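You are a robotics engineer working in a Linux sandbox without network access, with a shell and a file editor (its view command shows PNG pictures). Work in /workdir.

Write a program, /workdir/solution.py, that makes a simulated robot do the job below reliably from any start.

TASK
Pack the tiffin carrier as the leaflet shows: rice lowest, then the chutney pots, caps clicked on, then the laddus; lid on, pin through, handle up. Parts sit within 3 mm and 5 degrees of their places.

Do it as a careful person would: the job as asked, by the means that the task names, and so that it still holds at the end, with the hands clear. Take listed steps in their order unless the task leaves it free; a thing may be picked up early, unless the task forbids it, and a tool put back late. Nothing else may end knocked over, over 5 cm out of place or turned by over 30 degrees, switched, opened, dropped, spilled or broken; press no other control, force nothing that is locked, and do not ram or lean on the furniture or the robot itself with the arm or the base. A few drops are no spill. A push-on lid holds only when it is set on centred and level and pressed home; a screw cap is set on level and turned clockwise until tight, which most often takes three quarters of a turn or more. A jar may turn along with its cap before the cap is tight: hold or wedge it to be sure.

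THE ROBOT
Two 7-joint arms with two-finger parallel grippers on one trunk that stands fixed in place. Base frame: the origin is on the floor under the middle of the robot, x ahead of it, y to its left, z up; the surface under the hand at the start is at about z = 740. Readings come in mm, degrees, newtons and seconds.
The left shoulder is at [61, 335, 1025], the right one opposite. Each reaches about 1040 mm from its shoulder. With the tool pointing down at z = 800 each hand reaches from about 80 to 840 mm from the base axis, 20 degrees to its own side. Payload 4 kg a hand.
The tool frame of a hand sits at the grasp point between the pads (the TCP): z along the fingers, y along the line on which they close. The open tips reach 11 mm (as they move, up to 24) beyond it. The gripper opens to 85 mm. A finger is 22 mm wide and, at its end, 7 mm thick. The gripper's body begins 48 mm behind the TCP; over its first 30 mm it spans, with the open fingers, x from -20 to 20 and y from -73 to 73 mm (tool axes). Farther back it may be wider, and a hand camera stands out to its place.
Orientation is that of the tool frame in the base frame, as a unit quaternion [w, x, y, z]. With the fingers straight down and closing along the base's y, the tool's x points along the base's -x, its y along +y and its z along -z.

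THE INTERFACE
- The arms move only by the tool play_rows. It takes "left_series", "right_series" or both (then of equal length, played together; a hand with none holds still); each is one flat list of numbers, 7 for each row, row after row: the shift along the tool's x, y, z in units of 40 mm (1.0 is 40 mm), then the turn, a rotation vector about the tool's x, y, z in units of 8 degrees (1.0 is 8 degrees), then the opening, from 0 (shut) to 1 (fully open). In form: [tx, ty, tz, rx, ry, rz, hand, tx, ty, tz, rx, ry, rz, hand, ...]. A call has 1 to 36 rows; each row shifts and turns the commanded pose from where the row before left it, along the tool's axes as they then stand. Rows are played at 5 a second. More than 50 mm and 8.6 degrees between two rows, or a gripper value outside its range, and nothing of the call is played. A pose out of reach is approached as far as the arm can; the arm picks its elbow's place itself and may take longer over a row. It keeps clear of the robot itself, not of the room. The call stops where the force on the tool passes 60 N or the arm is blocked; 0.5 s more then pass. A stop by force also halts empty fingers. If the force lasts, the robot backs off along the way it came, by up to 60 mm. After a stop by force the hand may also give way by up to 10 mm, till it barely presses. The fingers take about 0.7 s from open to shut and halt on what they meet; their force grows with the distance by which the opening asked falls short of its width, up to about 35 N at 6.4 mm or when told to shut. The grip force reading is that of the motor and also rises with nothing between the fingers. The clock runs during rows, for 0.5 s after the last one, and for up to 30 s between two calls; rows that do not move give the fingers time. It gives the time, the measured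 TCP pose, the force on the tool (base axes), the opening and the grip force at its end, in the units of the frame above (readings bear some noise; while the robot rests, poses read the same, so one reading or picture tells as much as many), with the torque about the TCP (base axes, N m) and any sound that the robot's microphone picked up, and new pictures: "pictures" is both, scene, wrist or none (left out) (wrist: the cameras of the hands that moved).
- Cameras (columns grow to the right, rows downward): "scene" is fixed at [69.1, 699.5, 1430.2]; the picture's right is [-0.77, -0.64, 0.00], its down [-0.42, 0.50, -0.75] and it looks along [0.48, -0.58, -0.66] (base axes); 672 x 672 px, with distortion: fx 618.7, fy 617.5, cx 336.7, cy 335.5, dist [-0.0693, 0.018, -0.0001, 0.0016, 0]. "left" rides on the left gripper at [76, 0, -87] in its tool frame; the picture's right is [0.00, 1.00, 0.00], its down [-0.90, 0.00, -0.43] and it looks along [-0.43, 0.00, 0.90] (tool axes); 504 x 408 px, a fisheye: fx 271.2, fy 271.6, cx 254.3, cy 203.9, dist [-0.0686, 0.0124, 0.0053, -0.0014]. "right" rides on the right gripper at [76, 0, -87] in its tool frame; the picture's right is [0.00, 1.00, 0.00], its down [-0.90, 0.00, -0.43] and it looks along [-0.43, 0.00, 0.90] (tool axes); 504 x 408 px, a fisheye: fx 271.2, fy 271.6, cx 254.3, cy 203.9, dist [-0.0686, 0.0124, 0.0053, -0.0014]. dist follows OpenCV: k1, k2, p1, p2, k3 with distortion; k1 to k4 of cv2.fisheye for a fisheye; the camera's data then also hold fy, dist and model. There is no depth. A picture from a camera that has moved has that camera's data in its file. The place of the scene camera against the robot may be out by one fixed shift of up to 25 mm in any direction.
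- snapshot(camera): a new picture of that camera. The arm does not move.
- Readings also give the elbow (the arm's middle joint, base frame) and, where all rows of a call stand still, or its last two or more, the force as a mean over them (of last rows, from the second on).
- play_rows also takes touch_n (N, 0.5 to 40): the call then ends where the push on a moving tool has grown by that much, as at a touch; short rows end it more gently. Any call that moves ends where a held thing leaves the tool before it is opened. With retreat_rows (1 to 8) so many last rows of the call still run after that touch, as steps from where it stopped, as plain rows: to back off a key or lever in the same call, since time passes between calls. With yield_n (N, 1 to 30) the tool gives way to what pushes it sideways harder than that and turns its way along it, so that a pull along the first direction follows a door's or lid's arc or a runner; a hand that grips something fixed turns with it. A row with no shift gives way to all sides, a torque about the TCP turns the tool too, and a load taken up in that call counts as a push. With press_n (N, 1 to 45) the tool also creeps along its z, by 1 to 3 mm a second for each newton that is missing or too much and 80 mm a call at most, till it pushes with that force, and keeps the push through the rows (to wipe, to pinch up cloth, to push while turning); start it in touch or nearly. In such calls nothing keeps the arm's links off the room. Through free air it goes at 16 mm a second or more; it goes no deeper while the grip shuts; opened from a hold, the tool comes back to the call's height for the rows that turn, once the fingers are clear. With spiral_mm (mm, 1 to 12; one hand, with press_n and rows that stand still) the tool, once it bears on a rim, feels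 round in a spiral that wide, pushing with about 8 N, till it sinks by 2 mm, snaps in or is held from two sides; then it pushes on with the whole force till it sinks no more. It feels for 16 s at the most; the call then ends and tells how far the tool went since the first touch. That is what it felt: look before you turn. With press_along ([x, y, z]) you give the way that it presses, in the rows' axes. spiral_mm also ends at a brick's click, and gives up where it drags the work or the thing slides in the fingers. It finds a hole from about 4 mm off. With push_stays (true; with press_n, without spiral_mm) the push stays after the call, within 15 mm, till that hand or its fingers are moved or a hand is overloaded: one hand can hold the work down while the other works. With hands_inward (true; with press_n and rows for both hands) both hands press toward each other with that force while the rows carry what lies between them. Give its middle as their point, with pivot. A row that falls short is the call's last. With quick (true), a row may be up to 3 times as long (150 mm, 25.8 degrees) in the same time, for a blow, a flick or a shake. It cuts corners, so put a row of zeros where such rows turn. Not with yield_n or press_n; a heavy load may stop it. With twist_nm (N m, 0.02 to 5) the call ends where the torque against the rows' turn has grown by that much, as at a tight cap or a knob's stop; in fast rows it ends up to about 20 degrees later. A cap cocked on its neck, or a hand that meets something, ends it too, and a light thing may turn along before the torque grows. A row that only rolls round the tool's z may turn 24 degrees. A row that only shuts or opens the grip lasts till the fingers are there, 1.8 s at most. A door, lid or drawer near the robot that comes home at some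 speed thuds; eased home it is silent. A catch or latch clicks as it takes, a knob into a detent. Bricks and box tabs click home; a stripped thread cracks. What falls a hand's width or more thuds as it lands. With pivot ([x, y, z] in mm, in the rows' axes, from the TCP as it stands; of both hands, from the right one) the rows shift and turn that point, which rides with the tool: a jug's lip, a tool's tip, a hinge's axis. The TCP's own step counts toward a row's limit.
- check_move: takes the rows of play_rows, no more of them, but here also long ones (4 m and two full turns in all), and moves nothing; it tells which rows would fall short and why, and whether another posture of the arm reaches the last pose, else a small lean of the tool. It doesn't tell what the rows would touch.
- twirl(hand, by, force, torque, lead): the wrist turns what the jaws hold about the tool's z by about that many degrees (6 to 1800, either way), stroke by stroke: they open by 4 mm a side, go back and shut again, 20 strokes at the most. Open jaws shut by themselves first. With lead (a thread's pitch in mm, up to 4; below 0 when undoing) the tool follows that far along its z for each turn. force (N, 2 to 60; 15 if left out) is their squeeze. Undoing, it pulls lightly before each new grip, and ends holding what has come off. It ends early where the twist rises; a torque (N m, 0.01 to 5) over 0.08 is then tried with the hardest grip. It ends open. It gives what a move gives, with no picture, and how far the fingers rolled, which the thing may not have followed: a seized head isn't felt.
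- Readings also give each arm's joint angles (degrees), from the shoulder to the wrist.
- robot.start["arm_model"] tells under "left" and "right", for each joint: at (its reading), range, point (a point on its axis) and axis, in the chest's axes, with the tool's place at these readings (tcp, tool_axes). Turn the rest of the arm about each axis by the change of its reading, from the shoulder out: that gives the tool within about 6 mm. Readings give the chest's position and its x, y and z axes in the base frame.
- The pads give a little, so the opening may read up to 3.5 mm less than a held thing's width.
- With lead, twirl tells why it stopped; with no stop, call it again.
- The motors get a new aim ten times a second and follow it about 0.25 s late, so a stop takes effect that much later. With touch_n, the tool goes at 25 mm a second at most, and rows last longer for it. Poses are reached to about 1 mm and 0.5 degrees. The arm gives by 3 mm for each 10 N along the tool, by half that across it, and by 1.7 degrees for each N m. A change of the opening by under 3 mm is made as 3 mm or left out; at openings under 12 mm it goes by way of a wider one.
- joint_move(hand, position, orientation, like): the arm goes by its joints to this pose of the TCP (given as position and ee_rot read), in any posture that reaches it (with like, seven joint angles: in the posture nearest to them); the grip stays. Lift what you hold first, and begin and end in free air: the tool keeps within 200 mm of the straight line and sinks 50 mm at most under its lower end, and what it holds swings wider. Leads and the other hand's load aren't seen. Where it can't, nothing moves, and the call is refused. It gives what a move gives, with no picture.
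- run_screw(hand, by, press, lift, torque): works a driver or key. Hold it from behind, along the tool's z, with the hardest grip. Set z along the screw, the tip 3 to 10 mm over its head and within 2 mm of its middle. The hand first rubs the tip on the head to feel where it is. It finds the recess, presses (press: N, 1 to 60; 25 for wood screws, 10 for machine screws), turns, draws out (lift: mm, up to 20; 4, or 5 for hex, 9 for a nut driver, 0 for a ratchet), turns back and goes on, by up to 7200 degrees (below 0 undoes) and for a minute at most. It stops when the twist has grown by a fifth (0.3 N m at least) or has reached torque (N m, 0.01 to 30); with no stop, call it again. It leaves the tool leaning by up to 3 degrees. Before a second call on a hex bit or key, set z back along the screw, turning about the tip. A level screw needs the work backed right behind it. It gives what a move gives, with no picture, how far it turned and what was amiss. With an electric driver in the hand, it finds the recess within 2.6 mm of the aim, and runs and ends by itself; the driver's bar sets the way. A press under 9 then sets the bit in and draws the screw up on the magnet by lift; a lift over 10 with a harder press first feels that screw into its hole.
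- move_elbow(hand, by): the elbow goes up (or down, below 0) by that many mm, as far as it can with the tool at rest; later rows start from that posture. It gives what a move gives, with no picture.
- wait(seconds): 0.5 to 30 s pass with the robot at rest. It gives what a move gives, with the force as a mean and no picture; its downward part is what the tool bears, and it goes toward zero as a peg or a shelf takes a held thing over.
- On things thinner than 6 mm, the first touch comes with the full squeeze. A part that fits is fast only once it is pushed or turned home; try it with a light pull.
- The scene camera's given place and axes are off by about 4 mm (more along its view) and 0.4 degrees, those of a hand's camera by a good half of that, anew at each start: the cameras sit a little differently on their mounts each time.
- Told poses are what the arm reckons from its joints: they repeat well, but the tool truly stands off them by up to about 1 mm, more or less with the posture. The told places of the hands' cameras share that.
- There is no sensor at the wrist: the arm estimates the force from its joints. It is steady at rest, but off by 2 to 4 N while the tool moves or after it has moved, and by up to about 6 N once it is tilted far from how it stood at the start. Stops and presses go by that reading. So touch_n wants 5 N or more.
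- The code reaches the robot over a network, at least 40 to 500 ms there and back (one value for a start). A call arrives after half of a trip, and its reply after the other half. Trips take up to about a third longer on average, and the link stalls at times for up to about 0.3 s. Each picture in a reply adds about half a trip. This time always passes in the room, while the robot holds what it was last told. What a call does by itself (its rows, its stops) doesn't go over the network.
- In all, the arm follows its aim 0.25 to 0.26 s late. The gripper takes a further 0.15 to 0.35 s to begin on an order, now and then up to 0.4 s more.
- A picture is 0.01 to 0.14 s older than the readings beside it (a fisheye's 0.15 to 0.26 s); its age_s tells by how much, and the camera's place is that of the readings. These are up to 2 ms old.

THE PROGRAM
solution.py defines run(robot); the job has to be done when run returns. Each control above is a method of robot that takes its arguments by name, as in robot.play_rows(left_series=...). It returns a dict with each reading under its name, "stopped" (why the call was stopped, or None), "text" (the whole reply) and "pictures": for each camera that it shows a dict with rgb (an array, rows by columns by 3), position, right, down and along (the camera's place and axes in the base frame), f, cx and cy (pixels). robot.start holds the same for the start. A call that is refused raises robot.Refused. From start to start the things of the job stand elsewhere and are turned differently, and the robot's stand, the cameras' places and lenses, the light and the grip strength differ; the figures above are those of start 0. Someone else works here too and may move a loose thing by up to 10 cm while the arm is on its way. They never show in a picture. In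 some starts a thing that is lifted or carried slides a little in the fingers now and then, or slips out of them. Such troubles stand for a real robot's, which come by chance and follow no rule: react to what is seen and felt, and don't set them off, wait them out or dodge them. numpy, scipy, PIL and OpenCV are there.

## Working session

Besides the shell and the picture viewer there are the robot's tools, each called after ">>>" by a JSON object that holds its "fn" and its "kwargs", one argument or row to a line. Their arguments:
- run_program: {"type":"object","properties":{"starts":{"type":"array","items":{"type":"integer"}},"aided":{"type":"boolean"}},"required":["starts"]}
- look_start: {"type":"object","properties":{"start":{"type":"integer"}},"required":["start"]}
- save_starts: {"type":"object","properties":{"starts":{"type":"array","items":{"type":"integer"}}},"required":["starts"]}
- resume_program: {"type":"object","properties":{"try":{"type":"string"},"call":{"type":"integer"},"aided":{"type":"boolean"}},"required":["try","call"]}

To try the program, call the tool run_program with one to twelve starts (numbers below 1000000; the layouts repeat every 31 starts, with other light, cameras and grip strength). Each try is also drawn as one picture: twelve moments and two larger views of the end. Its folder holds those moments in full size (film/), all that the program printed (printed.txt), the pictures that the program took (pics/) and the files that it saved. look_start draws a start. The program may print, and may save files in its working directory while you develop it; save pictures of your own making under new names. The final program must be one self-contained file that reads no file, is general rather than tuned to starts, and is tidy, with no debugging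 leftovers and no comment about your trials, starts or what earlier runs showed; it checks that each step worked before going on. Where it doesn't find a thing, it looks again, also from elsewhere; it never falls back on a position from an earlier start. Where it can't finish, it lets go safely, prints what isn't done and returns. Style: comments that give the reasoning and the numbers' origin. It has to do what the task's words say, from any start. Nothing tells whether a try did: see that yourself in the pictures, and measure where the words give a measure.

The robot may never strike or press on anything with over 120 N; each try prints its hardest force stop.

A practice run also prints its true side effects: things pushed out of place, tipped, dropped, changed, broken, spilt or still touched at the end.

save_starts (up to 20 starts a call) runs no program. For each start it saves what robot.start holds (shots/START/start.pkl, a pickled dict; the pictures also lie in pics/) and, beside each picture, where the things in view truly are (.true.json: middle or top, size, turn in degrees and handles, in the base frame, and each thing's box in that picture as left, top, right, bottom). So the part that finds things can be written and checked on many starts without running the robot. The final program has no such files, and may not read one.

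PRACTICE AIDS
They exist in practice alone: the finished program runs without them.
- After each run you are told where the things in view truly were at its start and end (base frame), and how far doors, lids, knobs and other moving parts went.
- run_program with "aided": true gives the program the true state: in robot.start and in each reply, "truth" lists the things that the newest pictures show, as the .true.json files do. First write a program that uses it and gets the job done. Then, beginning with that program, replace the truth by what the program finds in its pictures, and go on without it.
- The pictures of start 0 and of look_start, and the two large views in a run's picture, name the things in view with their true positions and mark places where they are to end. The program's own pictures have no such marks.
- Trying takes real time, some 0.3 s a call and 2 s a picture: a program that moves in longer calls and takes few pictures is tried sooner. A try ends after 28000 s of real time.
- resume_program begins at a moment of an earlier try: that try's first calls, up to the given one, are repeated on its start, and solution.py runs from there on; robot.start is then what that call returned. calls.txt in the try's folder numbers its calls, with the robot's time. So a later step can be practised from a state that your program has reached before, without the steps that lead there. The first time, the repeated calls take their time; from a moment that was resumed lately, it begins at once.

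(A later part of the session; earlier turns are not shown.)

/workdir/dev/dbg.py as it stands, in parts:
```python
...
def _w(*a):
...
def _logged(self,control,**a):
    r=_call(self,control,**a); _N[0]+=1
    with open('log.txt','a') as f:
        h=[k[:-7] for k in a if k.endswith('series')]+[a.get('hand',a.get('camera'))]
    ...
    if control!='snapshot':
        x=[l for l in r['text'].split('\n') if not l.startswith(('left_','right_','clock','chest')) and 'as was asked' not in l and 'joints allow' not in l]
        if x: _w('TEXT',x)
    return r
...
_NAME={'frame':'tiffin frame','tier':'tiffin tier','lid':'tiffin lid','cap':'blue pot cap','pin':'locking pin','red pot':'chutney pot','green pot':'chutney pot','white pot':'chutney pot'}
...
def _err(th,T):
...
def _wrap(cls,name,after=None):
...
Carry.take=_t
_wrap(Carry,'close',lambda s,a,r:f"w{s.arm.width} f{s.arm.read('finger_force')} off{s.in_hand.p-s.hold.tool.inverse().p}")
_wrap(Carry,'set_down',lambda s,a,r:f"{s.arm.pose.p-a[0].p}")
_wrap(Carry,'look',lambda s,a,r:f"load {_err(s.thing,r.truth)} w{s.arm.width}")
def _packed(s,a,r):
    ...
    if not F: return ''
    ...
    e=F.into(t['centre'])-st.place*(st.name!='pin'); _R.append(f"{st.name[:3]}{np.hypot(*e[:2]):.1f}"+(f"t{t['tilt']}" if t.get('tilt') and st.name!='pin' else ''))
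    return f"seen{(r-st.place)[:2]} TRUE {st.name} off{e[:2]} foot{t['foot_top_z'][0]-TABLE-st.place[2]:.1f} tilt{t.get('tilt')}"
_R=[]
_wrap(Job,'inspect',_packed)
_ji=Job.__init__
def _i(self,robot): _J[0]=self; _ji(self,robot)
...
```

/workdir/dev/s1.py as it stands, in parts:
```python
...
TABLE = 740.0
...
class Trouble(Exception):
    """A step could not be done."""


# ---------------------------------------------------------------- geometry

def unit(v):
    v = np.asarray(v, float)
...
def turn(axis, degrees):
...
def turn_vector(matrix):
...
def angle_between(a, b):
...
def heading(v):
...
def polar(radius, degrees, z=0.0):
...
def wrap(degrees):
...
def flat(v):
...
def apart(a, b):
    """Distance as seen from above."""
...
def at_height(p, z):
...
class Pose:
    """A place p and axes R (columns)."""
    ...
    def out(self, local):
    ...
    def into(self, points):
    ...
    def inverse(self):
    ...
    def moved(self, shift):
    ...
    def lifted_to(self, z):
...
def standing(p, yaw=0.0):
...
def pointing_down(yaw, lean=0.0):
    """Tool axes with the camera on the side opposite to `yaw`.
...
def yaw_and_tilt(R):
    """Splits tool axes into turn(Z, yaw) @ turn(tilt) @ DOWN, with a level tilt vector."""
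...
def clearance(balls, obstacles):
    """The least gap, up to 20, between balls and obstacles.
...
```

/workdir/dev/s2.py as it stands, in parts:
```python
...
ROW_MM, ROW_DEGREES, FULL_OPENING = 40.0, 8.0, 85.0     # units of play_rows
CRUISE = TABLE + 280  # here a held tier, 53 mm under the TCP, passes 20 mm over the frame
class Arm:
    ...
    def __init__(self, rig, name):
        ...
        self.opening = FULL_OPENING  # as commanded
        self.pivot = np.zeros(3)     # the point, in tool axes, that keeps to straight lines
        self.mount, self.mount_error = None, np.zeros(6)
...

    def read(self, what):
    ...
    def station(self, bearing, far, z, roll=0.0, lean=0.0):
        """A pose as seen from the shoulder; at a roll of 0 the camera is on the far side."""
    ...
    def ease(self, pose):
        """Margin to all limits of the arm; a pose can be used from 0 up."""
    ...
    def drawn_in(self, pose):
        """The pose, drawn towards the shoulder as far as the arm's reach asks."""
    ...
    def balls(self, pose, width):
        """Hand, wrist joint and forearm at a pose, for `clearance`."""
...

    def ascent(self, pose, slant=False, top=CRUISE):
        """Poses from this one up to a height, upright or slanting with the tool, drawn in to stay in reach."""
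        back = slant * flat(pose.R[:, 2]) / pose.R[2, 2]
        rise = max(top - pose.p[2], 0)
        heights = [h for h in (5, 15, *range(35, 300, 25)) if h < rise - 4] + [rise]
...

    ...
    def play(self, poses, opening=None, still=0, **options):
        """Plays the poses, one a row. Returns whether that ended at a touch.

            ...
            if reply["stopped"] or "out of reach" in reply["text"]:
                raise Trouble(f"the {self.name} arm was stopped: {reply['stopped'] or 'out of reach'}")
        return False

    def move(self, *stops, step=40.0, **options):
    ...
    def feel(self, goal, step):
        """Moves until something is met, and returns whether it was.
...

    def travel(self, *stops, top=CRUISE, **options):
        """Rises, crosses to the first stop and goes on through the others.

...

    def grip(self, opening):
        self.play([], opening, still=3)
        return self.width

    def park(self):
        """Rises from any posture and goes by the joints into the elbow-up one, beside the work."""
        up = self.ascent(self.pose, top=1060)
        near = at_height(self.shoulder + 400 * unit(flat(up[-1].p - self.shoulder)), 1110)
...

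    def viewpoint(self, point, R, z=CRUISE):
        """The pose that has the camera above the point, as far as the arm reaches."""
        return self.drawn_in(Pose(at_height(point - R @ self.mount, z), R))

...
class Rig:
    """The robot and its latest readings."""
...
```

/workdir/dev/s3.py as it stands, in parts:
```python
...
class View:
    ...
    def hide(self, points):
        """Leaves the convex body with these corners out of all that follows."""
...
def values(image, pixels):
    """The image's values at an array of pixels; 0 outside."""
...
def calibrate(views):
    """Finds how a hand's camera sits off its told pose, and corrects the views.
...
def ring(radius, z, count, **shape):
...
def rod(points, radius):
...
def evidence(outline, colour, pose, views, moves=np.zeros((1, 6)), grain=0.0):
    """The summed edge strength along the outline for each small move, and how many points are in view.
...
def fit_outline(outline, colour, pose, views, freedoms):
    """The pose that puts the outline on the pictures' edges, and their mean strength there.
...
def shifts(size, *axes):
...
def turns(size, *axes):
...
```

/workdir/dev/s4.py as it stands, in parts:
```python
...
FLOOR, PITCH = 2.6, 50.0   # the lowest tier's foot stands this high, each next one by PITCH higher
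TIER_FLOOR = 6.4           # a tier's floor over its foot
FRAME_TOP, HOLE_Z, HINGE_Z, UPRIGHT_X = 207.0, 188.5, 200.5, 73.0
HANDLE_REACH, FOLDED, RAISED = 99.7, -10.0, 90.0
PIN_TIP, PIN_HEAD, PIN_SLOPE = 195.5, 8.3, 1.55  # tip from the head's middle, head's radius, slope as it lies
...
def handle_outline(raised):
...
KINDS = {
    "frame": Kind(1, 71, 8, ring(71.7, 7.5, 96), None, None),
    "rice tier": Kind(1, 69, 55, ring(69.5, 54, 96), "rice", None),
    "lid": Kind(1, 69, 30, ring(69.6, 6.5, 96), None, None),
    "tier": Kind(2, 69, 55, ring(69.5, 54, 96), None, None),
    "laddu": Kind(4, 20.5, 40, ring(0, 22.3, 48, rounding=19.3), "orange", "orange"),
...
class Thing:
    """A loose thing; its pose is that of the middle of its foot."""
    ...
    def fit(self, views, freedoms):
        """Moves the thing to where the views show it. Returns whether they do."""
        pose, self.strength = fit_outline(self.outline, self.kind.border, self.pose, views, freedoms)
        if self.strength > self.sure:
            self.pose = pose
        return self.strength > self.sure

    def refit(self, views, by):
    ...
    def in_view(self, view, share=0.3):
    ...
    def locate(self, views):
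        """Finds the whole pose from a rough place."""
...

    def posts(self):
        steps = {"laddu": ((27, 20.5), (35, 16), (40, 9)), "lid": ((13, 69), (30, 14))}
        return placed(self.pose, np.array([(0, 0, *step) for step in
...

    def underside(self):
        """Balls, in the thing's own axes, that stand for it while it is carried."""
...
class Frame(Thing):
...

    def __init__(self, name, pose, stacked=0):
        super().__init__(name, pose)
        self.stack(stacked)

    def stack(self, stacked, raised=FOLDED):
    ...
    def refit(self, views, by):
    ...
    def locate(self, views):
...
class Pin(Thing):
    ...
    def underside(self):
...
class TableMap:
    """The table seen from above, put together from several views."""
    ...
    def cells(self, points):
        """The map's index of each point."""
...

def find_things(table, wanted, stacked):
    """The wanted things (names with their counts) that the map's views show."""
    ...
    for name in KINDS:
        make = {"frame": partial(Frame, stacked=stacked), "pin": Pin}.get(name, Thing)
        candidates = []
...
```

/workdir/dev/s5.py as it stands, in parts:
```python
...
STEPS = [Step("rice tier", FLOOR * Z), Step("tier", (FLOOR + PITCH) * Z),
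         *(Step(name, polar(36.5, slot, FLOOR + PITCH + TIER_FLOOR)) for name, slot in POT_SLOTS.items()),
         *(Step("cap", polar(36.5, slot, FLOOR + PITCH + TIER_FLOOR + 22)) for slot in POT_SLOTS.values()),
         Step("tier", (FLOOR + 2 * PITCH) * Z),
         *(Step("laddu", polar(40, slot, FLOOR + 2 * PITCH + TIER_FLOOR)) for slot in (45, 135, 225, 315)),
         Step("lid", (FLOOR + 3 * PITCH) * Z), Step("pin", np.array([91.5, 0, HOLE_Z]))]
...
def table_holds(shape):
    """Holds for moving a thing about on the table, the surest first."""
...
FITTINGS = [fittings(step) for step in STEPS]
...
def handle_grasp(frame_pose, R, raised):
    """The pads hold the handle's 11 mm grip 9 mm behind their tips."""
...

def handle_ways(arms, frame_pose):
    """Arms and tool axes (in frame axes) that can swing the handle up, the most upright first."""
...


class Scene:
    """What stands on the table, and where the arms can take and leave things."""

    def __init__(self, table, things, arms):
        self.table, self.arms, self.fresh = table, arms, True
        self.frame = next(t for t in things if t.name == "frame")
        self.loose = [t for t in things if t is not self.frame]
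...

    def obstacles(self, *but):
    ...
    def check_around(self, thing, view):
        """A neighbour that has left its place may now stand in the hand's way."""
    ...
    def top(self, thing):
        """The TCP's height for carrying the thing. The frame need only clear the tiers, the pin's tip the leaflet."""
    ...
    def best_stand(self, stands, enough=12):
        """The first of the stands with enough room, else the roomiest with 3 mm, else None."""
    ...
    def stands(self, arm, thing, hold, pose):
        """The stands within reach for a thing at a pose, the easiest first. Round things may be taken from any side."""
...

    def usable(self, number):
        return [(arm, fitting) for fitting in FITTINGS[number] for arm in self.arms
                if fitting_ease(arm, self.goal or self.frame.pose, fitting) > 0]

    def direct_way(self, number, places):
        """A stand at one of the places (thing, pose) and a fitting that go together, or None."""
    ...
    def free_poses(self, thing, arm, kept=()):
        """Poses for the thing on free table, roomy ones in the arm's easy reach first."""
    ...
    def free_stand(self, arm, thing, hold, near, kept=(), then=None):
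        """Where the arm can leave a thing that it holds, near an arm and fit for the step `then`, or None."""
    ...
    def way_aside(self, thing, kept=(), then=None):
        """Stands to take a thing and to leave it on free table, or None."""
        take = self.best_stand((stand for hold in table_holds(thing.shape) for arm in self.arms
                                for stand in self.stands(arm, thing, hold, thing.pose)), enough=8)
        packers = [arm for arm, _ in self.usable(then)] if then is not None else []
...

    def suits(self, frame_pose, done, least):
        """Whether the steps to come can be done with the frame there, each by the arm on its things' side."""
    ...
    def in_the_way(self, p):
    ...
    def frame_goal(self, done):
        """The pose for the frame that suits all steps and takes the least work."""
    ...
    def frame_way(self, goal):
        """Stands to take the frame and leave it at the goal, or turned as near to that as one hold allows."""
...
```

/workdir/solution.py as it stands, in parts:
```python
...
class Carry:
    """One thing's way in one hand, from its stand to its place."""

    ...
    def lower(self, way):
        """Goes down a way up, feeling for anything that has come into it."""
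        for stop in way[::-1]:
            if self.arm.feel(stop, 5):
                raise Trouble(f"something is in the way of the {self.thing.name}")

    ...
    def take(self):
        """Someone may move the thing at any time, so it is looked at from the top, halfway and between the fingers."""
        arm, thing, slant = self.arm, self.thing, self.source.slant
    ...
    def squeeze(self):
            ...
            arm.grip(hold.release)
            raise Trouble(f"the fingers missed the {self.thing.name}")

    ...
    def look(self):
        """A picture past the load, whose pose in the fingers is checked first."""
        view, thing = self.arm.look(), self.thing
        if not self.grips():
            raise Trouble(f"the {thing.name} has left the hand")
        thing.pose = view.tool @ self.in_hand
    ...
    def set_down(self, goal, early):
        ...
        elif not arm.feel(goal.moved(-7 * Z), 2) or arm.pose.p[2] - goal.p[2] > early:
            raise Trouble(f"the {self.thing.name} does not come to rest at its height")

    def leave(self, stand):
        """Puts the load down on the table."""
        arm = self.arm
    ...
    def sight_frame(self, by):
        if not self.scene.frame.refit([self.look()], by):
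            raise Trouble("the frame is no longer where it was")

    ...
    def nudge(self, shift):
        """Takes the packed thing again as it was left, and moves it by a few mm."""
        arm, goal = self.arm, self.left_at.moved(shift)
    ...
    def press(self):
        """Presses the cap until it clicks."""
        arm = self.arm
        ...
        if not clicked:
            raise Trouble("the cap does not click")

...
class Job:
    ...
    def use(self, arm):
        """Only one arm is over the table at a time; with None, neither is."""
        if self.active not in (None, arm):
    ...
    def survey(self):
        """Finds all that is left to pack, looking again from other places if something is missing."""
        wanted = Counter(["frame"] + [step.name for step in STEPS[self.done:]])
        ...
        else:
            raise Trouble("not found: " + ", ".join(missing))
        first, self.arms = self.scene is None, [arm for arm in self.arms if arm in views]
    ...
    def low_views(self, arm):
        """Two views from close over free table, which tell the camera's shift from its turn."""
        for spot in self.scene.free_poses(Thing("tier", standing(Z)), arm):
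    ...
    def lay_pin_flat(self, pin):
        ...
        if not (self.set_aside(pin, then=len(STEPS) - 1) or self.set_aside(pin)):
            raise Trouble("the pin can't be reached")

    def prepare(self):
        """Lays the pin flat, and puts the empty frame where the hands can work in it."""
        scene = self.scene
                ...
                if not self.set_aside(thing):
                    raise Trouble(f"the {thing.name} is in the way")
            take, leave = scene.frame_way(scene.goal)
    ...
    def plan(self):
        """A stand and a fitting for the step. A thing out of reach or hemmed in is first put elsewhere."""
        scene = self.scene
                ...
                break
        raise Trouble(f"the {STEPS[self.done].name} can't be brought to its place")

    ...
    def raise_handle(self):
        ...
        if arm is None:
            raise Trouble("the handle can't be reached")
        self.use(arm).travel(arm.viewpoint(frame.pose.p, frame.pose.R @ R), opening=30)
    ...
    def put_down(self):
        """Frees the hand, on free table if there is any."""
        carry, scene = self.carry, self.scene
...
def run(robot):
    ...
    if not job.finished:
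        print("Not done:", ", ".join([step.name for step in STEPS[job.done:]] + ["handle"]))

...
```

```bash
cd /workdir/dev; cp s6.py s6_024.py; python3 - <<'E'
import re
def sub(f,a,b,n=1):
    s=open(f).read(); assert s.count(a)>=1,(f,a); open(f,'w').write(s.replace(a,b) if n==0 else s.replace(a,b,n))
# ---- s1
sub('s1.py','''    """A step could not be done."""
''','''    """A step could not be done."""


class Slip(Trouble):
    """A held thing has left the fingers."""
''')
# ---- s2
sub('s2.py','''        self.pivot = np.zeros(3) ''','''        self.cruise = CRUISE         # the height at which it crosses the table
        self.pivot = np.zeros(3) ''')
sub('s2.py','def ascent(self, pose, slant=False, top=CRUISE):','def ascent(self, pose, slant=False, top=0.0):')
sub('s2.py','rise = max(top - pose.p[2], 0)','rise = max((top or self.cruise) - pose.p[2], 0)')
sub('s2.py','def travel(self, *stops, top=CRUISE, **options):','def travel(self, *stops, top=0.0, **options):')
sub('s2.py','''                raise Trouble(f"the {self.name} arm was stopped: {reply['stopped'] or 'out of reach'}")''',
'''                why = reply["stopped"] or "out of reach"
                raise (Slip if "left the tool" in why else Trouble)(f"the {self.name} arm was stopped: {why}")''')
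sub('s2.py','''        self.play([], opening, still=3)
        return self.width
''','''        """Sets the opening. A thing that is lost as the fingers close still lies between them, so they close again."""
        try:
            self.play([], opening, still=3)
        except Slip:
            self.play([], opening, still=5)
''')
sub('s2.py','up = self.ascent(self.pose, top=1060)','up = self.ascent(self.pose, top=self.cruise + 40)')
sub('s2.py','''    def viewpoint(self, point, R, z=CRUISE):''','''    def viewpoint(self, point, R, z=0.0):''')
sub('s2.py','at_height(point - R @ self.mount, z)','at_height(point - R @ self.mount, z or self.cruise)')
# ---- s4
sub('s4.py','''    def __init__(self, name, pose, stacked=0):
        super().__init__(name, pose)
        self.stack(stacked)
''','''    def __init__(self, name, pose, stacked=0, raised=FOLDED):
        super().__init__(name, pose)
        self.stack(stacked, raised)
''')
sub('s4.py','''    def posts(self):
        """The top tier is an open ring''','''    def find_handle(self, view):
        angles = np.arange(FOLDED, RAISED + 10)
        strengths = [evidence(handle_outline(a), None, self.pose, [view], grain=1)[0][0] for a in angles]
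        self.stack(self.stacked, angles[np.argmax(strengths)])

    def tipping(self, view):
        """The degrees by which the full carrier is tipped away from a camera on its +x side, going by its seams."""
        seams = np.vstack([rod(polar(69, np.arange(-75, 76, 5), z), 1.5) for z in np.arange(4) * PITCH + 6.6])
        x, y, _ = self.pose.R.T
        about_far_edge = (*np.cross(np.radians(9) * y, 71 * x), *9 * y)
        pose, _ = fit_outline(seams, None, self.pose, [view], shifts(3, y) + [about_far_edge])
        return -turn_vector(pose.R @ self.pose.R.T) @ y

    def posts(self):
        """The top tier is an open ring''')
sub('s4.py','def find_things(table, wanted, stacked):','def find_things(table, wanted, stacked, raised):')
sub('s4.py','partial(Frame, stacked=stacked)','partial(Frame, stacked=stacked, raised=raised)')
sub('s4.py','''        if self.strength > self.sure:
            self.pose = pose
        return self.strength > self.sure
''','''        if self.strength > self.sure:
            self.pose = pose
        return self.strength > self.sure
''')
# ---- s5
sub('s5.py','''    def __init__(self, table, things, arms):
        self.table, self.arms, self.fresh = table, arms, True
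''','''    def __init__(self, table, things, arms, setbacks):
        self.table, self.arms, self.fresh = table, arms, True
        self.setbacks = setbacks  # how often the present step has failed
''')
sub('s5.py','''    def usable(self, number):
        return [(arm, fitting) for fitting in FITTINGS[number] for arm in self.arms
''','''    def in_turn(self, ways):
        """After every second setback, the next of the ways comes first."""
        first = self.setbacks // 2 % len(ways)
        return ways[first:] + ways[:first]

    def usable(self, number):
        return [(arm, fitting) for fitting in self.in_turn(FITTINGS[number]) for arm in self.arms
''')
sub('s5.py','''take = self.best_stand((stand for hold in table_holds(thing.shape) for arm in self.arms
''','''take = self.best_stand((stand for hold in table_holds(thing.shape) for arm in self.in_turn(self.arms)
''')
sub('s5.py','''def handle_ways(arms, frame_pose):''','''def handle_ways(arms, frame_pose):''')
E
cat > s6.py <<'E'


# ---------------------------------------------------------------- carrying

# Where else the pin's tip may truly be, as mm (down, aside); a hole leaves it 2 mm of play. Its weight turns it down.
PIN_SEARCH = ((0, 0), (3, 0), (0, 2.5), (0, -2.5), (-3, 0), (6, 0), (3, 2.5), (3, -2.5), (9, 0))


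class Carry:
    """One thing's way in one hand, from its stand to its place."""

    def __init__(self, scene, stand):
        self.scene, self.source = scene, stand
        self.arm, self.thing, self.hold = stand[:3]
        self.top = scene.top(self.thing)
        self.in_hand = None            # the thing's pose in tool axes, while it is held
        self.taken = self.bias = None  # that pose as the fingers closed, and how a picture differed from it then
        self.left_at = None            # the tool's pose as it let go in the frame

    def way_up(self, tool, slant=False):
        return self.arm.ascent(tool, slant, self.top)

    def rise(self, slant=False):
        self.arm.play(self.way_up(self.arm.pose, slant)[1:], still=2)

    def lower(self, way):
        """Goes down a way up, feeling for anything that has come into it."""
        for stop in way[::-1]:
            if self.arm.feel(stop, 5):
                raise Trouble(f"something is in the way of the {self.thing.name}")

    def sight(self, by, least=1.0):
        """Corrects the thing's pose by a picture, whose edges need only have a share `least` of their usual strength."""
        view, thing = self.arm.look(), self.thing
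        if thing.in_view(view) and not thing.refit([view], by) and thing.strength < least * thing.sure:
            raise Trouble(f"the {thing.name} is no longer where it was")
        return view

    def take(self):
        """Someone may move the thing at any time, so it is looked at from the top, halfway and between the fingers."""
        arm, thing, slant = self.arm, self.thing, self.source.slant
        thing.pose = self.source.pose

        def way():
            return self.way_up(thing.pose @ self.hold.tool, slant)

        arm.travel(way()[-1], opening=self.hold.opening)
        self.scene.check_around(thing, self.sight(10))
        try:
            arm.play(way()[:3:-1], still=2)
            self.sight(4)
            self.lower([way()[0], way()[2]] if slant else way()[:1])
            self.sight(3, least=0.6)  # the hand shades it
            self.close()
        finally:
            self.rise(slant)

    def squeeze(self):
        arm, hold = self.arm, self.hold
        if self.thing.shape == "laddu":
            # A laddu dents from 7 N on. Asking for 1.4 mm less than its width gives about 4 N.
            arm.grip(40)
            while arm.read("finger_force") < 2.5 and arm.opening > 34:
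                asked = min(arm.width - 1.4, arm.opening - 0.5)
                arm.grip(46)  # the opening only follows changes of over 3 mm
                arm.grip(asked)
        else:
            # 4 mm short of a thing's width gives some 20 N, 7 mm the full 35 N.
            arm.grip(hold.width - (4 if self.thing.shape == "pot" else 7.5))
        if not self.grips() or arm.width > hold.width + 3:
            arm.grip(hold.opening)
            raise Trouble(f"the fingers missed the {self.thing.name}")

    def grips(self):
        """Whether something keeps the fingers from the opening asked; free ones read up to 0.5 mm over it."""
        return self.arm.width > self.arm.opening + (0.8 if self.thing.shape == "laddu" else 1.8)

    def close(self):
        seen, planned = self.arm.pose.inverse() @ self.thing.pose, self.hold.tool.inverse()
        self.squeeze()
        # The jaws centre a thing along their closing line, and a tier's wall across it too; the rest is as it was seen.
        self.in_hand = self.taken = planned.moved((seen.p - planned.p) * (self.thing.shape != "tier", 0, 1))
        self.bias = self.in_hand.inverse() @ self.seen_in_hand(self.arm.look(), 4)
        self.arm.pivot = self.in_hand.out(PIN_TIP / 2 * X * (self.thing.shape == "pin"))

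    def release(self):
        self.arm.grip(self.hold.release)
        self.in_hand, self.arm.pivot = None, np.zeros(3)

    def seen_in_hand(self, view, by):
        """The load's pose in tool axes. Things slide straight up or down in the fingers, and the pin also turns."""
        thing = self.thing
        outline, border = thing.outline, thing.kind.border
        if thing.shape == "pot":  # from so near, the chutney's own edge could pass for the rim
            outline, border = np.vstack([outline, ring(21, 20, 48)]), None
        freedoms = shifts(by, Z) + turns(by, view.tool.R[:, 1]) * (thing.shape == "pin")
        return view.tool.inverse() @ fit_outline(outline, border, view.tool @ self.in_hand, [view], freedoms)[0]

    def look(self):
        """A picture past the load, whose pose in the fingers is checked first."""
        view, thing = self.arm.look(), self.thing
        if not self.grips():
            raise Slip(f"the {thing.name} has left the hand")
        if thing.shape != "frame":
            seen = self.seen_in_hand(view, 18) @ self.bias.inverse()
            if self.slid(seen, self.in_hand) > 2.5:  # less is within the picture's error
                self.in_hand = seen
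            foot = thing.underside()[:, :3] * 1.05
            view.hide(view.tool.out(self.in_hand.out(np.vstack([foot, foot + thing.kind.height * Z]))))
        thing.pose = view.tool @ self.in_hand
        return view

    @staticmethod
    def slid(a, b):
        """How far two poses of the load differ, in mm or degrees."""
        return max(np.linalg.norm(a.p - b.p), angle_between(a.R[:, 0], b.R[:, 0]))

    def set_down(self, goal, early):
        """Lowers the load until it bears. Returns whether that is no more than `early` mm above the goal."""
        arm = self.arm
        if self.thing.shape == "laddu":  # its light hold would slide before a touch is felt
            arm.feel(goal.moved(0.5 * Z), 3)
        elif not arm.feel(goal.moved(-20 * Z), 2):
            raise Trouble(f"the {self.thing.name} finds nothing to stand on")
        return arm.pose.p[2] - goal.p[2] < early

    def leave(self, stand):
        """Puts the load down on the table."""
        arm = self.arm

        def way():
            return self.way_up(stand.pose @ self.in_hand.inverse(), stand.slant)

        arm.travel(way()[-1], top=self.top)
        self.look()
        try:
            arm.play(way()[:3:-1])
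            self.lower(way()[3:4])
            self.look()
            if not self.set_down(way()[0], 22):
                raise Trouble(f"something is in the way of the {self.thing.name}")
            self.release()
            self.thing.pose = stand.pose
        finally:
            self.rise(stand.slant)

    def sight_frame(self, R):
        """Looks at the frame from above. The load hides too much of it to tell its turn anew."""
        arm, frame = self.arm, self.scene.frame
        arm.travel(arm.viewpoint(frame.pose.p, frame.pose.R @ R, self.top), top=self.top)
        view = self.look()
        if not frame.fit([view], shifts(10, X, Y)):
            raise Trouble("the frame is no longer where it was")
        self.check_hold()
        return view

    def check_hold(self):
        """The fittings leave no room for a load that has slid far; it has to be taken anew."""
        if self.slid(self.in_hand, self.taken) > 7:
            raise Trouble(f"the {self.thing.name} has slid in the fingers")

    def pack(self, fitting, pot=None):
        """Lowers the load to its place in the frame, a cap onto its pot. Returns that place, in frame axes."""
        arm, frame, place = self.arm, self.scene.frame, fitting.place

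        def goal():
            return frame.pose @ place.moved(miss) @ self.in_hand.inverse()

        # A load that lands on a rim, 5 mm (a cap 7 mm) too high, is tried again a little to each side.
        for miss in (0 * X, *polar(1.5, heading(place.p) + np.array([180, 60, 300]))):
            view = self.sight_frame(place.R @ self.in_hand.R.T)
            seen = pot and frame.holds(pot, place.p - CAP_SEAT * Z, view)
            if seen is not None:
                place = Pose(at_height(seen, place.p[2]), place.R)
            arm.move(goal().moved(fitting.entry), step=30, still=2)
            try:
                self.lower([goal().moved(25 * Z)])
                self.look()
                self.check_hold()
                self.lower([goal().moved(10 * Z)])
                if self.set_down(goal(), 5 if pot else 3.2):
                    if pot:
                        self.press()
                    self.left_at = arm.pose
                    self.release()
                    return place.p
            finally:
                self.rise()
        raise Trouble(f"the {self.thing.name} does not come to rest at its height")

    def nudge(self, shift):
        """Takes the packed thing again as it was left, and moves it by a few mm."""
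        arm, goal = self.arm, self.left_at.moved(shift)
        arm.travel(arm.drawn_in(self.left_at.lifted_to(CRUISE)), opening=self.hold.release)
        arm.move(self.left_at.moved(max(TABLE + FRAME_TOP + 40 - self.left_at.p[2], 20) * Z))
        try:
            self.lower([self.left_at])
            self.squeeze()
            arm.move(self.left_at.moved(2 * Z), goal.moved(2 * Z), step=2)
            self.set_down(goal, 3)
            self.left_at = arm.pose
        finally:
            self.release()
            self.rise()

    def press(self):
        """Presses the cap until it clicks."""
        arm = self.arm
        # The arm gives twice as much along the tool as across it: this way of creeping pushes straight down.
        along, resting = unit((-Z @ arm.pose.R) * (0.5, 0.5, 1)), arm.read("force")[2]
        for force in (12, 22, 30, 38, 45):
            arm.play([], still=8, press_n=force, press_along=[float(v) for v in along])
            clicked = "snap" in arm.rig.reading["text"]
            if clicked:
                break
        for _ in range(3):
            push = arm.read("force")[2] - resting
            if push > 3:
                arm.move(arm.pose.moved(-0.28 * push * arm.pose.R @ along), step=4)
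        if not clicked:
            raise Trouble("the cap does not click")

    def thread(self, fitting):
        """Pushes the pin through both uprights. Returns its place, in frame axes."""
        arm, frame, place = self.arm, self.scene.frame, fitting.place

        def goal(tip):
            return frame.pose @ place.moved((tip + PIN_TIP - place.p[0]) * X) @ self.in_hand.inverse()

        def strain():
            return np.array([arm.read("force") @ frame.pose.R[:, 0], frame.tipping(arm.look())])

        def goes_to(tip, free):
            """A pin that misses a hole tips the carrier, with some 5 N and by a degree for each 3 mm."""
            now = arm.pose.out(self.in_hand.out(PIN_TIP * X))
            arm.move(arm.pose.moved(frame.pose.out((tip, 0, HOLE_Z)) - now), step=3, still=3)
            return np.all(strain() - free < (3, 2.3))

        def passes(hole, beyond):
            held = self.in_hand
            for down, aside in PIN_SEARCH:
                self.in_hand = held @ Pose(0 * X, turn((0, down, aside), np.degrees(1 / PIN_TIP)))
                arm.move(goal(hole + 7), step=6, still=3)
                free = strain()
                if all(goes_to(hole - depth, free) for depth in beyond):
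                    return True
            return False

        self.sight_frame(place.R @ self.in_hand.R.T)
        arm.travel(*self.way_up(goal(UPRIGHT_X + 14))[::-1], top=self.top)
        try:
            self.look()
            self.check_hold()
            if not (passes(UPRIGHT_X, (12, 24)) and passes(-UPRIGHT_X, (12, 22))):
                raise Trouble("the pin does not find its holes")
            arm.move(goal(place.p[0] - PIN_TIP), step=4, still=2)
        except Trouble:
            arm.move(goal(UPRIGHT_X + 14), step=8)
            raise
        self.release()
        arm.move(arm.pose.moved(-50 * arm.pose.R[:, 2]), step=15)
        return place.p


# --------------------------------------------------------------------- job

# Bearing, distance, roll and lean of the views over the table; the rolled ones help to calibrate.
SURVEY = ((22, 380, 0, -20), (22, 600, 0, -20), (-18, 600, 0, -20), (-18, 380, 0, -20), (0, 500, 100, 0), (0, 500, -100, 0))


class Job:
    def __init__(self, robot):
        self.rig = Rig(robot)
        self.arms = list(self.rig.arms)
        self.scene = self.carry = self.active = None
        self.done, self.setbacks, self.finished = 0, 0, False
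        self.packed, self.offset = {}, np.zeros(3)  # as seen, in frame axes: the things by slot, and the top tier

    def use(self, arm):
        """Only one arm is over the table at a time; with None, neither is."""
        if self.active not in (None, arm):
            self.active.park()
        self.active = arm
        return arm

    def sweep(self, arm, stations, skew):
        views = []
        for bearing, far, roll, lean in stations:
            pose = arm.station((bearing + skew) * arm.side, far + 2 * skew, arm.cruise + 20, roll * arm.side, lean)
            self.use(arm).travel(arm.drawn_in(pose), opening=FULL_OPENING)
            views.append(arm.look())
        return views

    def survey(self):
        """Finds all that is left to pack, looking again from other places if something is missing."""
        wanted = Counter(["frame"] + [step.name for step in STEPS[self.done:]])
        stacked = sum(KINDS[step.name].radius > 50 for step in STEPS[:self.done])
        for skew in (0, 9, -9):
            self.use(None)
            views = {arm: self.sweep(arm, SURVEY, skew) for arm in self.arms[::-1]}
            table = TableMap(sum(views.values(), []))
            for arm in self.arms:
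                outer = [(62, far, 0, -20) for far in (600, 380)
                         if table.on_table[table.cells(arm.station(62 * arm.side, far, 0).p)]]
                views[arm] += self.sweep(arm, outer, skew)
            if self.scene is None:
                errors = {arm: calibrate(views[arm]) for arm in self.arms}
                views = {arm: views[arm] for arm in self.arms if errors[arm] is not None}
            table = TableMap(sum(views.values(), []))
            things = find_things(table, wanted, stacked, self.scene.frame.raised if self.scene else FOLDED)
            missing = wanted - Counter(thing.name for thing in things)
            if not missing:
                break
        else:
            self.setbacks += 3
            raise Trouble("not found: " + ", ".join(missing))
        first, self.arms = self.scene is None, [arm for arm in self.arms if arm in views]
        self.scene = Scene(table, things, self.arms, self.setbacks)
        for arm in self.arms if first else ():
            error = calibrate(views[arm] + self.low_views(arm))
            arm.mount_error = errors[arm] if error is None else error
        self.use(None)

    def low_views(self, arm):
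        """Two views from close over free table, which tell the camera's shift from its turn."""
        for spot in self.scene.free_poses(Thing("tier", standing(Z)), arm):
            outward = spot.p - arm.shoulder
            ways = [arm.ascent(arm.station(heading(outward), apart(spot.p, arm.shoulder), TABLE + 110, roll))
                    for roll in (-90, 90)]
            if all(arm.ease(way[0]) > 1 and clearance(arm.balls(way[0], FULL_OPENING), self.scene.obstacles()) > 19
                   for way in ways):
                return [self.use(arm).travel(*way[::-1]) or arm.look() for way in ways]
        return []

    def overview(self, arm):
        """A picture from above the frame, with an upright on either side and the fingers out of the way."""
        frame = self.scene.frame
        poses = [arm.viewpoint(frame.pose.p, pointing_down(frame.pose.yaw + yaw, lean))
                 for lean in (-20, -10, 0, 10) for yaw in (270, 90, 240, 300, 60, 120)]
        misses = [apart(pose.out(arm.mount), frame.pose.p) + 999 * (arm.ease(pose) < -1) for pose in poses]
        self.use(arm).travel(poses[np.argmin(np.maximum(misses, 30))], opening=FULL_OPENING)
        view = arm.look()
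        if self.done == len(STEPS):
            frame.find_handle(view)
        if not frame.refit([view], 6):
            raise Trouble("the frame is no longer where it was")
        return view

    def take(self, stand):
        self.use(stand.arm)
        self.carry = Carry(self.scene, stand)
        self.carry.take()
        return self.carry

    def set_aside(self, thing, kept=(), then=None):
        way = self.scene.way_aside(thing, kept, then)
        if way:
            self.take(way[0]).leave(way[1])
        return bool(way)

    def lay_pin_flat(self, pin):
        arm = self.use(min(self.arms, key=lambda a: apart(a.shoulder, pin.pose.p)))
        R = pointing_down(heading(arm.shoulder - pin.pose.p), -20)
        # Its height shows only in views from both sides.
        pin.locate([arm.travel(arm.viewpoint(pin.pose.out((80, side, 0)), R)) or arm.look() for side in (-110, 110, 0)])
        if not (self.set_aside(pin, then=len(STEPS) - 1) or self.set_aside(pin)):
            raise Trouble("the pin can't be reached")

    def prepare(self):
        """Lays the pin flat, and puts the empty frame where the hands can work in it."""
        scene = self.scene
        if self.done == 0 and not scene.suits(scene.frame.pose, 0, 1.5):
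            scene.goal = scene.frame_goal(0)
        for pin in [t for t in scene.loose if t.shape == "pin" and not t.is_flat]:
            self.lay_pin_flat(pin)
        while scene.goal:
            for thing in scene.in_the_way(scene.goal.p):
                if not self.set_aside(thing):
                    raise Trouble(f"the {thing.name} is in the way")
            take, leave = scene.frame_way(scene.goal)
            self.take(take).leave(leave)
            self.overview(take.arm)
            if abs(wrap(leave.pose.yaw - scene.goal.yaw)) < 1:
                scene.goal = None

    def plan(self):
        """A stand and a fitting for the step. A thing out of reach or hemmed in is first put elsewhere."""
        scene = self.scene
        for _ in range(4):
            things = [t for t in scene.loose if t.name == STEPS[self.done].name]
            things.sort(key=lambda t: apart(t.pose.p, scene.frame.pose.p), reverse=True)
            way = scene.direct_way(self.done, [(t, t.pose) for t in things])
            if way:
                return way
            others = sorted((t for t in scene.loose if t not in things),
                            key=lambda t: apart(t.pose.p, things[0].pose.p) - t.kind.radius)
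            if not (any(self.set_aside(t, then=self.done) for t in things)
                    or any(self.set_aside(t, kept=[np.array([(*things[0].pose.p, 130)])]) for t in others[:3])):
                break
        raise Trouble(f"the {STEPS[self.done].name} can't be brought to its place")

    def step(self):
        stand, fitting = self.plan()
        thing, frame, place = stand.thing, self.scene.frame, STEPS[self.done].place
        # The aim lies halfway between the leaflet's place in the frame and that in the tier below.
        aim, slot = place + self.offset / 2 * (thing.shape != "pin"), round(heading(place))
        pot, seen = self.packed[slot] if thing.shape == "cap" else (None, aim)
        fitting = fitting._replace(place=Pose(at_height(seen, place[2]), fitting.place.R))
        if thing.shape == "pin":
            self.overview(stand.arm)
        carry = self.take(stand)
        seen = carry.thread(fitting) if thing.shape == "pin" else carry.pack(fitting, pot)
        self.done += 1
        self.scene.loose.remove(thing)
        self.scene.fresh, self.packed[slot] = False, (thing, seen)
        self.setbacks = self.scene.setbacks = 0
        if thing.kind.radius > 50:
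            frame.stack(frame.stacked + 1)
        # A pot shifts again under its cap, so only the cap's place counts.
        near_enough = {"pot": 2.5, "pin": np.inf}.get(thing.shape, 1.3)
        for tries_left in (3, 2, 1, 0):
            seen = self.inspect(stand.arm, thing, seen)
            self.packed[slot] = thing, seen
            if thing.kind.radius > 50:
                self.offset = flat(seen)
            if apart(seen, aim) < near_enough or not tries_left:
                break
            carry.nudge(frame.pose.R @ flat(aim - seen))

    def inspect(self, arm, thing, place):
        seen = self.scene.frame.holds(thing, place, self.overview(arm))
        if seen is None:
            raise Trouble(f"the {thing.name} is not at its place")
        return seen

    def raise_handle(self):
        """Swings the handle up to its stop by its grip, until a picture shows it there."""
        frame = self.scene.frame
        arm, R = next(handle_ways(self.arms, frame.pose), (None, None))
        if arm is None:
            raise Trouble("the handle can't be reached")
        for each in self.arms:
            each.cruise = TABLE + HINGE_Z + HANDLE_REACH + 45
        for _ in range(4):
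            self.overview(arm)
            if frame.raised > RAISED - 3:
                self.finished = True
                return self.use(None)
            arc = [handle_grasp(frame.pose, R, raised) for raised in np.arange(frame.raised, RAISED + 2.5, 2.5)]
            arm.travel(*arm.ascent(arc[0])[:2:-1], opening=30)
            try:
                if not arm.feel(arc[0], 5):
                    arm.grip(11.5)  # lightly, so that the grip can roll between the pads
                    arm.play(arc, still=2)
            except Slip as slip:
                print(slip)
            finally:
                arm.grip(30)
                arm.move(arm.pose.moved(-20 * arm.pose.R[:, 2]), step=10)
        raise Trouble("the handle does not stay up")

    def put_down(self):
        """Frees the hand, on free table if there is any."""
        carry, scene = self.carry, self.scene
        if carry is None or carry.in_hand is None:
            return
        kept = [np.array([(*scene.frame.pose.p, 250)])]  # the frame may have been moved by 100 mm
        for _ in range(4):
            if not carry.grips():
                break
            stand = carry.thing is not scene.frame and scene.free_stand(carry.arm, carry.thing, carry.hold, carry.arm, kept)
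            try:
                return carry.leave(stand or carry.source)
            except Trouble as trouble:
                print(trouble)
                kept.append(np.array([(*(stand or carry.source).pose.p, 80)]))
        else:
            carry.arm.feel(carry.arm.pose.lifted_to(TABLE), 5)
        carry.release()

    def run(self):
        for arm in self.arms:
            arm.park()
        while not self.finished and self.setbacks < 7:
            try:
                self.put_down()
                self.survey()
                self.prepare()
                while self.done < len(STEPS):
                    self.step()
                self.raise_handle()
            except Trouble as trouble:
                print(trouble)
                self.setbacks += 1
        self.put_down()
        self.use(None)


def run(robot):
    job = Job(robot)
    try:
        job.run()
    except Trouble as trouble:
        print(trouble)
    if not job.finished:
        print("Not done:", ", ".join([step.name for step in STEPS[job.done:]] + ["handle"]))
E
python3 - <<'E'
def sub(f,a,b,n=1):
    s=open(f).read(); assert s.count(a)>=1,(f,a); open(f,'w').write(s.replace(a,b,n))
sub('s4.py','''    def find_handle(self, view):''','''    def holds(self, thing, place, view):
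        """Where, in frame axes, a view from above shows a thing that is to stand near the place; or None."""
        thing.pose = self.pose @ standing(place, 180)
        if thing.in_view(view, 0.6) and thing.refit([view], 7):
            # The dark gap at the tier's wall makes a pot look about 1 mm further out than it stands.
            return self.pose.into(thing.pose.p) * ((0.97, 0.97, 1) if thing.shape == "pot" else 1)
        return None

    def find_handle(self, view):''')
sub('s4.py','''TIER_FLOOR = 6.4           # a tier's floor over its foot
''','''TIER_FLOOR = 6.4           # a tier's floor over its foot
CAP_SEAT = 22.0            # a clicked cap's foot over its pot's
''')
sub('s5.py','FLOOR + PITCH + TIER_FLOOR + 22','FLOOR + PITCH + TIER_FLOOR + CAP_SEAT')
s=open('dbg.py').read()
s=s.replace('''_wrap(Carry,'set_down',lambda s,a,r:f"{s.arm.pose.p-a[0].p}")''','''_wrap(Carry,'set_down',lambda s,a,r:f"{s.arm.pose.p-a[0].p} {'' if r else 'EARLY'}")
_wrap(Frame,'tipping',lambda s,a,r:f"{r:.1f} F{_J[0].active.read('force')@s.pose.R} pin {_pinrel(a[0].truth,s)}")
_wrap(Frame,'find_handle',lambda s,a,r:f"{s.raised}")
def _pinrel(T,fr):
    p=[t for t in T or [] if t['name']=='locking pin']; F=[t for t in T or [] if t['name']=='tiffin frame']
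    if not p: return ''
    if F: P=standing(at_height(F[0]['centre'],TABLE),F[0]['yaw'])
    else: P=fr.pose
    return f"{P.into(p[0]['centre'])} yaw{wrap(p[0]['yaw']-P.yaw):.1f} tilt{p[0].get('tilt')} ftilt{F and F[0].get('tilt')}"''')
s=s.replace('''f"load {_err(s.thing,r.truth)} w{s.arm.width}")''','''f"load {_err(s.thing,r.truth)} w{s.arm.width} slid{s.slid(s.in_hand,s.taken):.1f} raw{_S[0]:.1f}")
_S=[0]; _sl=Carry.slid
def _slid(a,b):
    r=_sl(a,b)
    if traceback.extract_stack()[-2].name=='look': _S[0]=r
    return r
Carry.slid=staticmethod(_slid)''')
s=s.replace('''    return f"seen{(r-st.place)[:2]} TRUE''','''    oth=[]
    for o in STEPS[:s.done-1]:
        u=min((u for u in T if u['name']==_NAME.get(o.name,o.name)),key=lambda u:np.linalg.norm(u['centre']-F.out(o.place+Z*15)),default=None)
        if u is not None and np.linalg.norm(u['centre']-F.out(o.place+Z*15))<20: oth.append(f"{o.name[:2]}{apart(F.into(u['centre']),o.place):.1f}")
    _w('  others',*oth)
    return f"seen{(r-st.place)[:2]} TRUE''')
s=s.replace("_wrap(Job,'inspect',_packed)","_wrap(Job,'inspect',_packed)\n_wrap(Job,'overview',lambda s,a,r:f\"cam{s.scene.frame.pose.into(r.camera.p)} yaw{wrap(yaw_and_tilt(r.tool.R)[0]-s.scene.frame.pose.yaw):.0f} lean{angle_between(r.tool.R[:,2],-Z):.0f}\")")
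s=s.replace("and 'joints allow' not in l]\n        if x","and 'joints allow' not in l and not(control=='move_elbow' and 'out of reach' in l)]\n        if x")
open('dbg.py','w').write(s)
E
cat mk2.sh; bash mk2.sh s1.py s2.py s3.py s4.py s5.py s6.py dbg.py; python3 -m pyflakes ../solution.py 2>&1 | head; grep -c move_elbow ../runs/024_start1/log.txt; grep -A1 '^#16 ' ../runs/024_start1/log.txt | cut -c1-100
```

```text
#!/bin/bash
cd /workdir/dev; cat "$@" > /workdir/solution.py
python3.13: No module named pyflakes
26
#16 move_elbow {'hand': 'left', 'by': 150}
clock: 46.6 | left_position: [560.3, 329.4, 1039.7] | left_ee_rot: [-0.002, -0.643, 0.766, 0.003] | 
```

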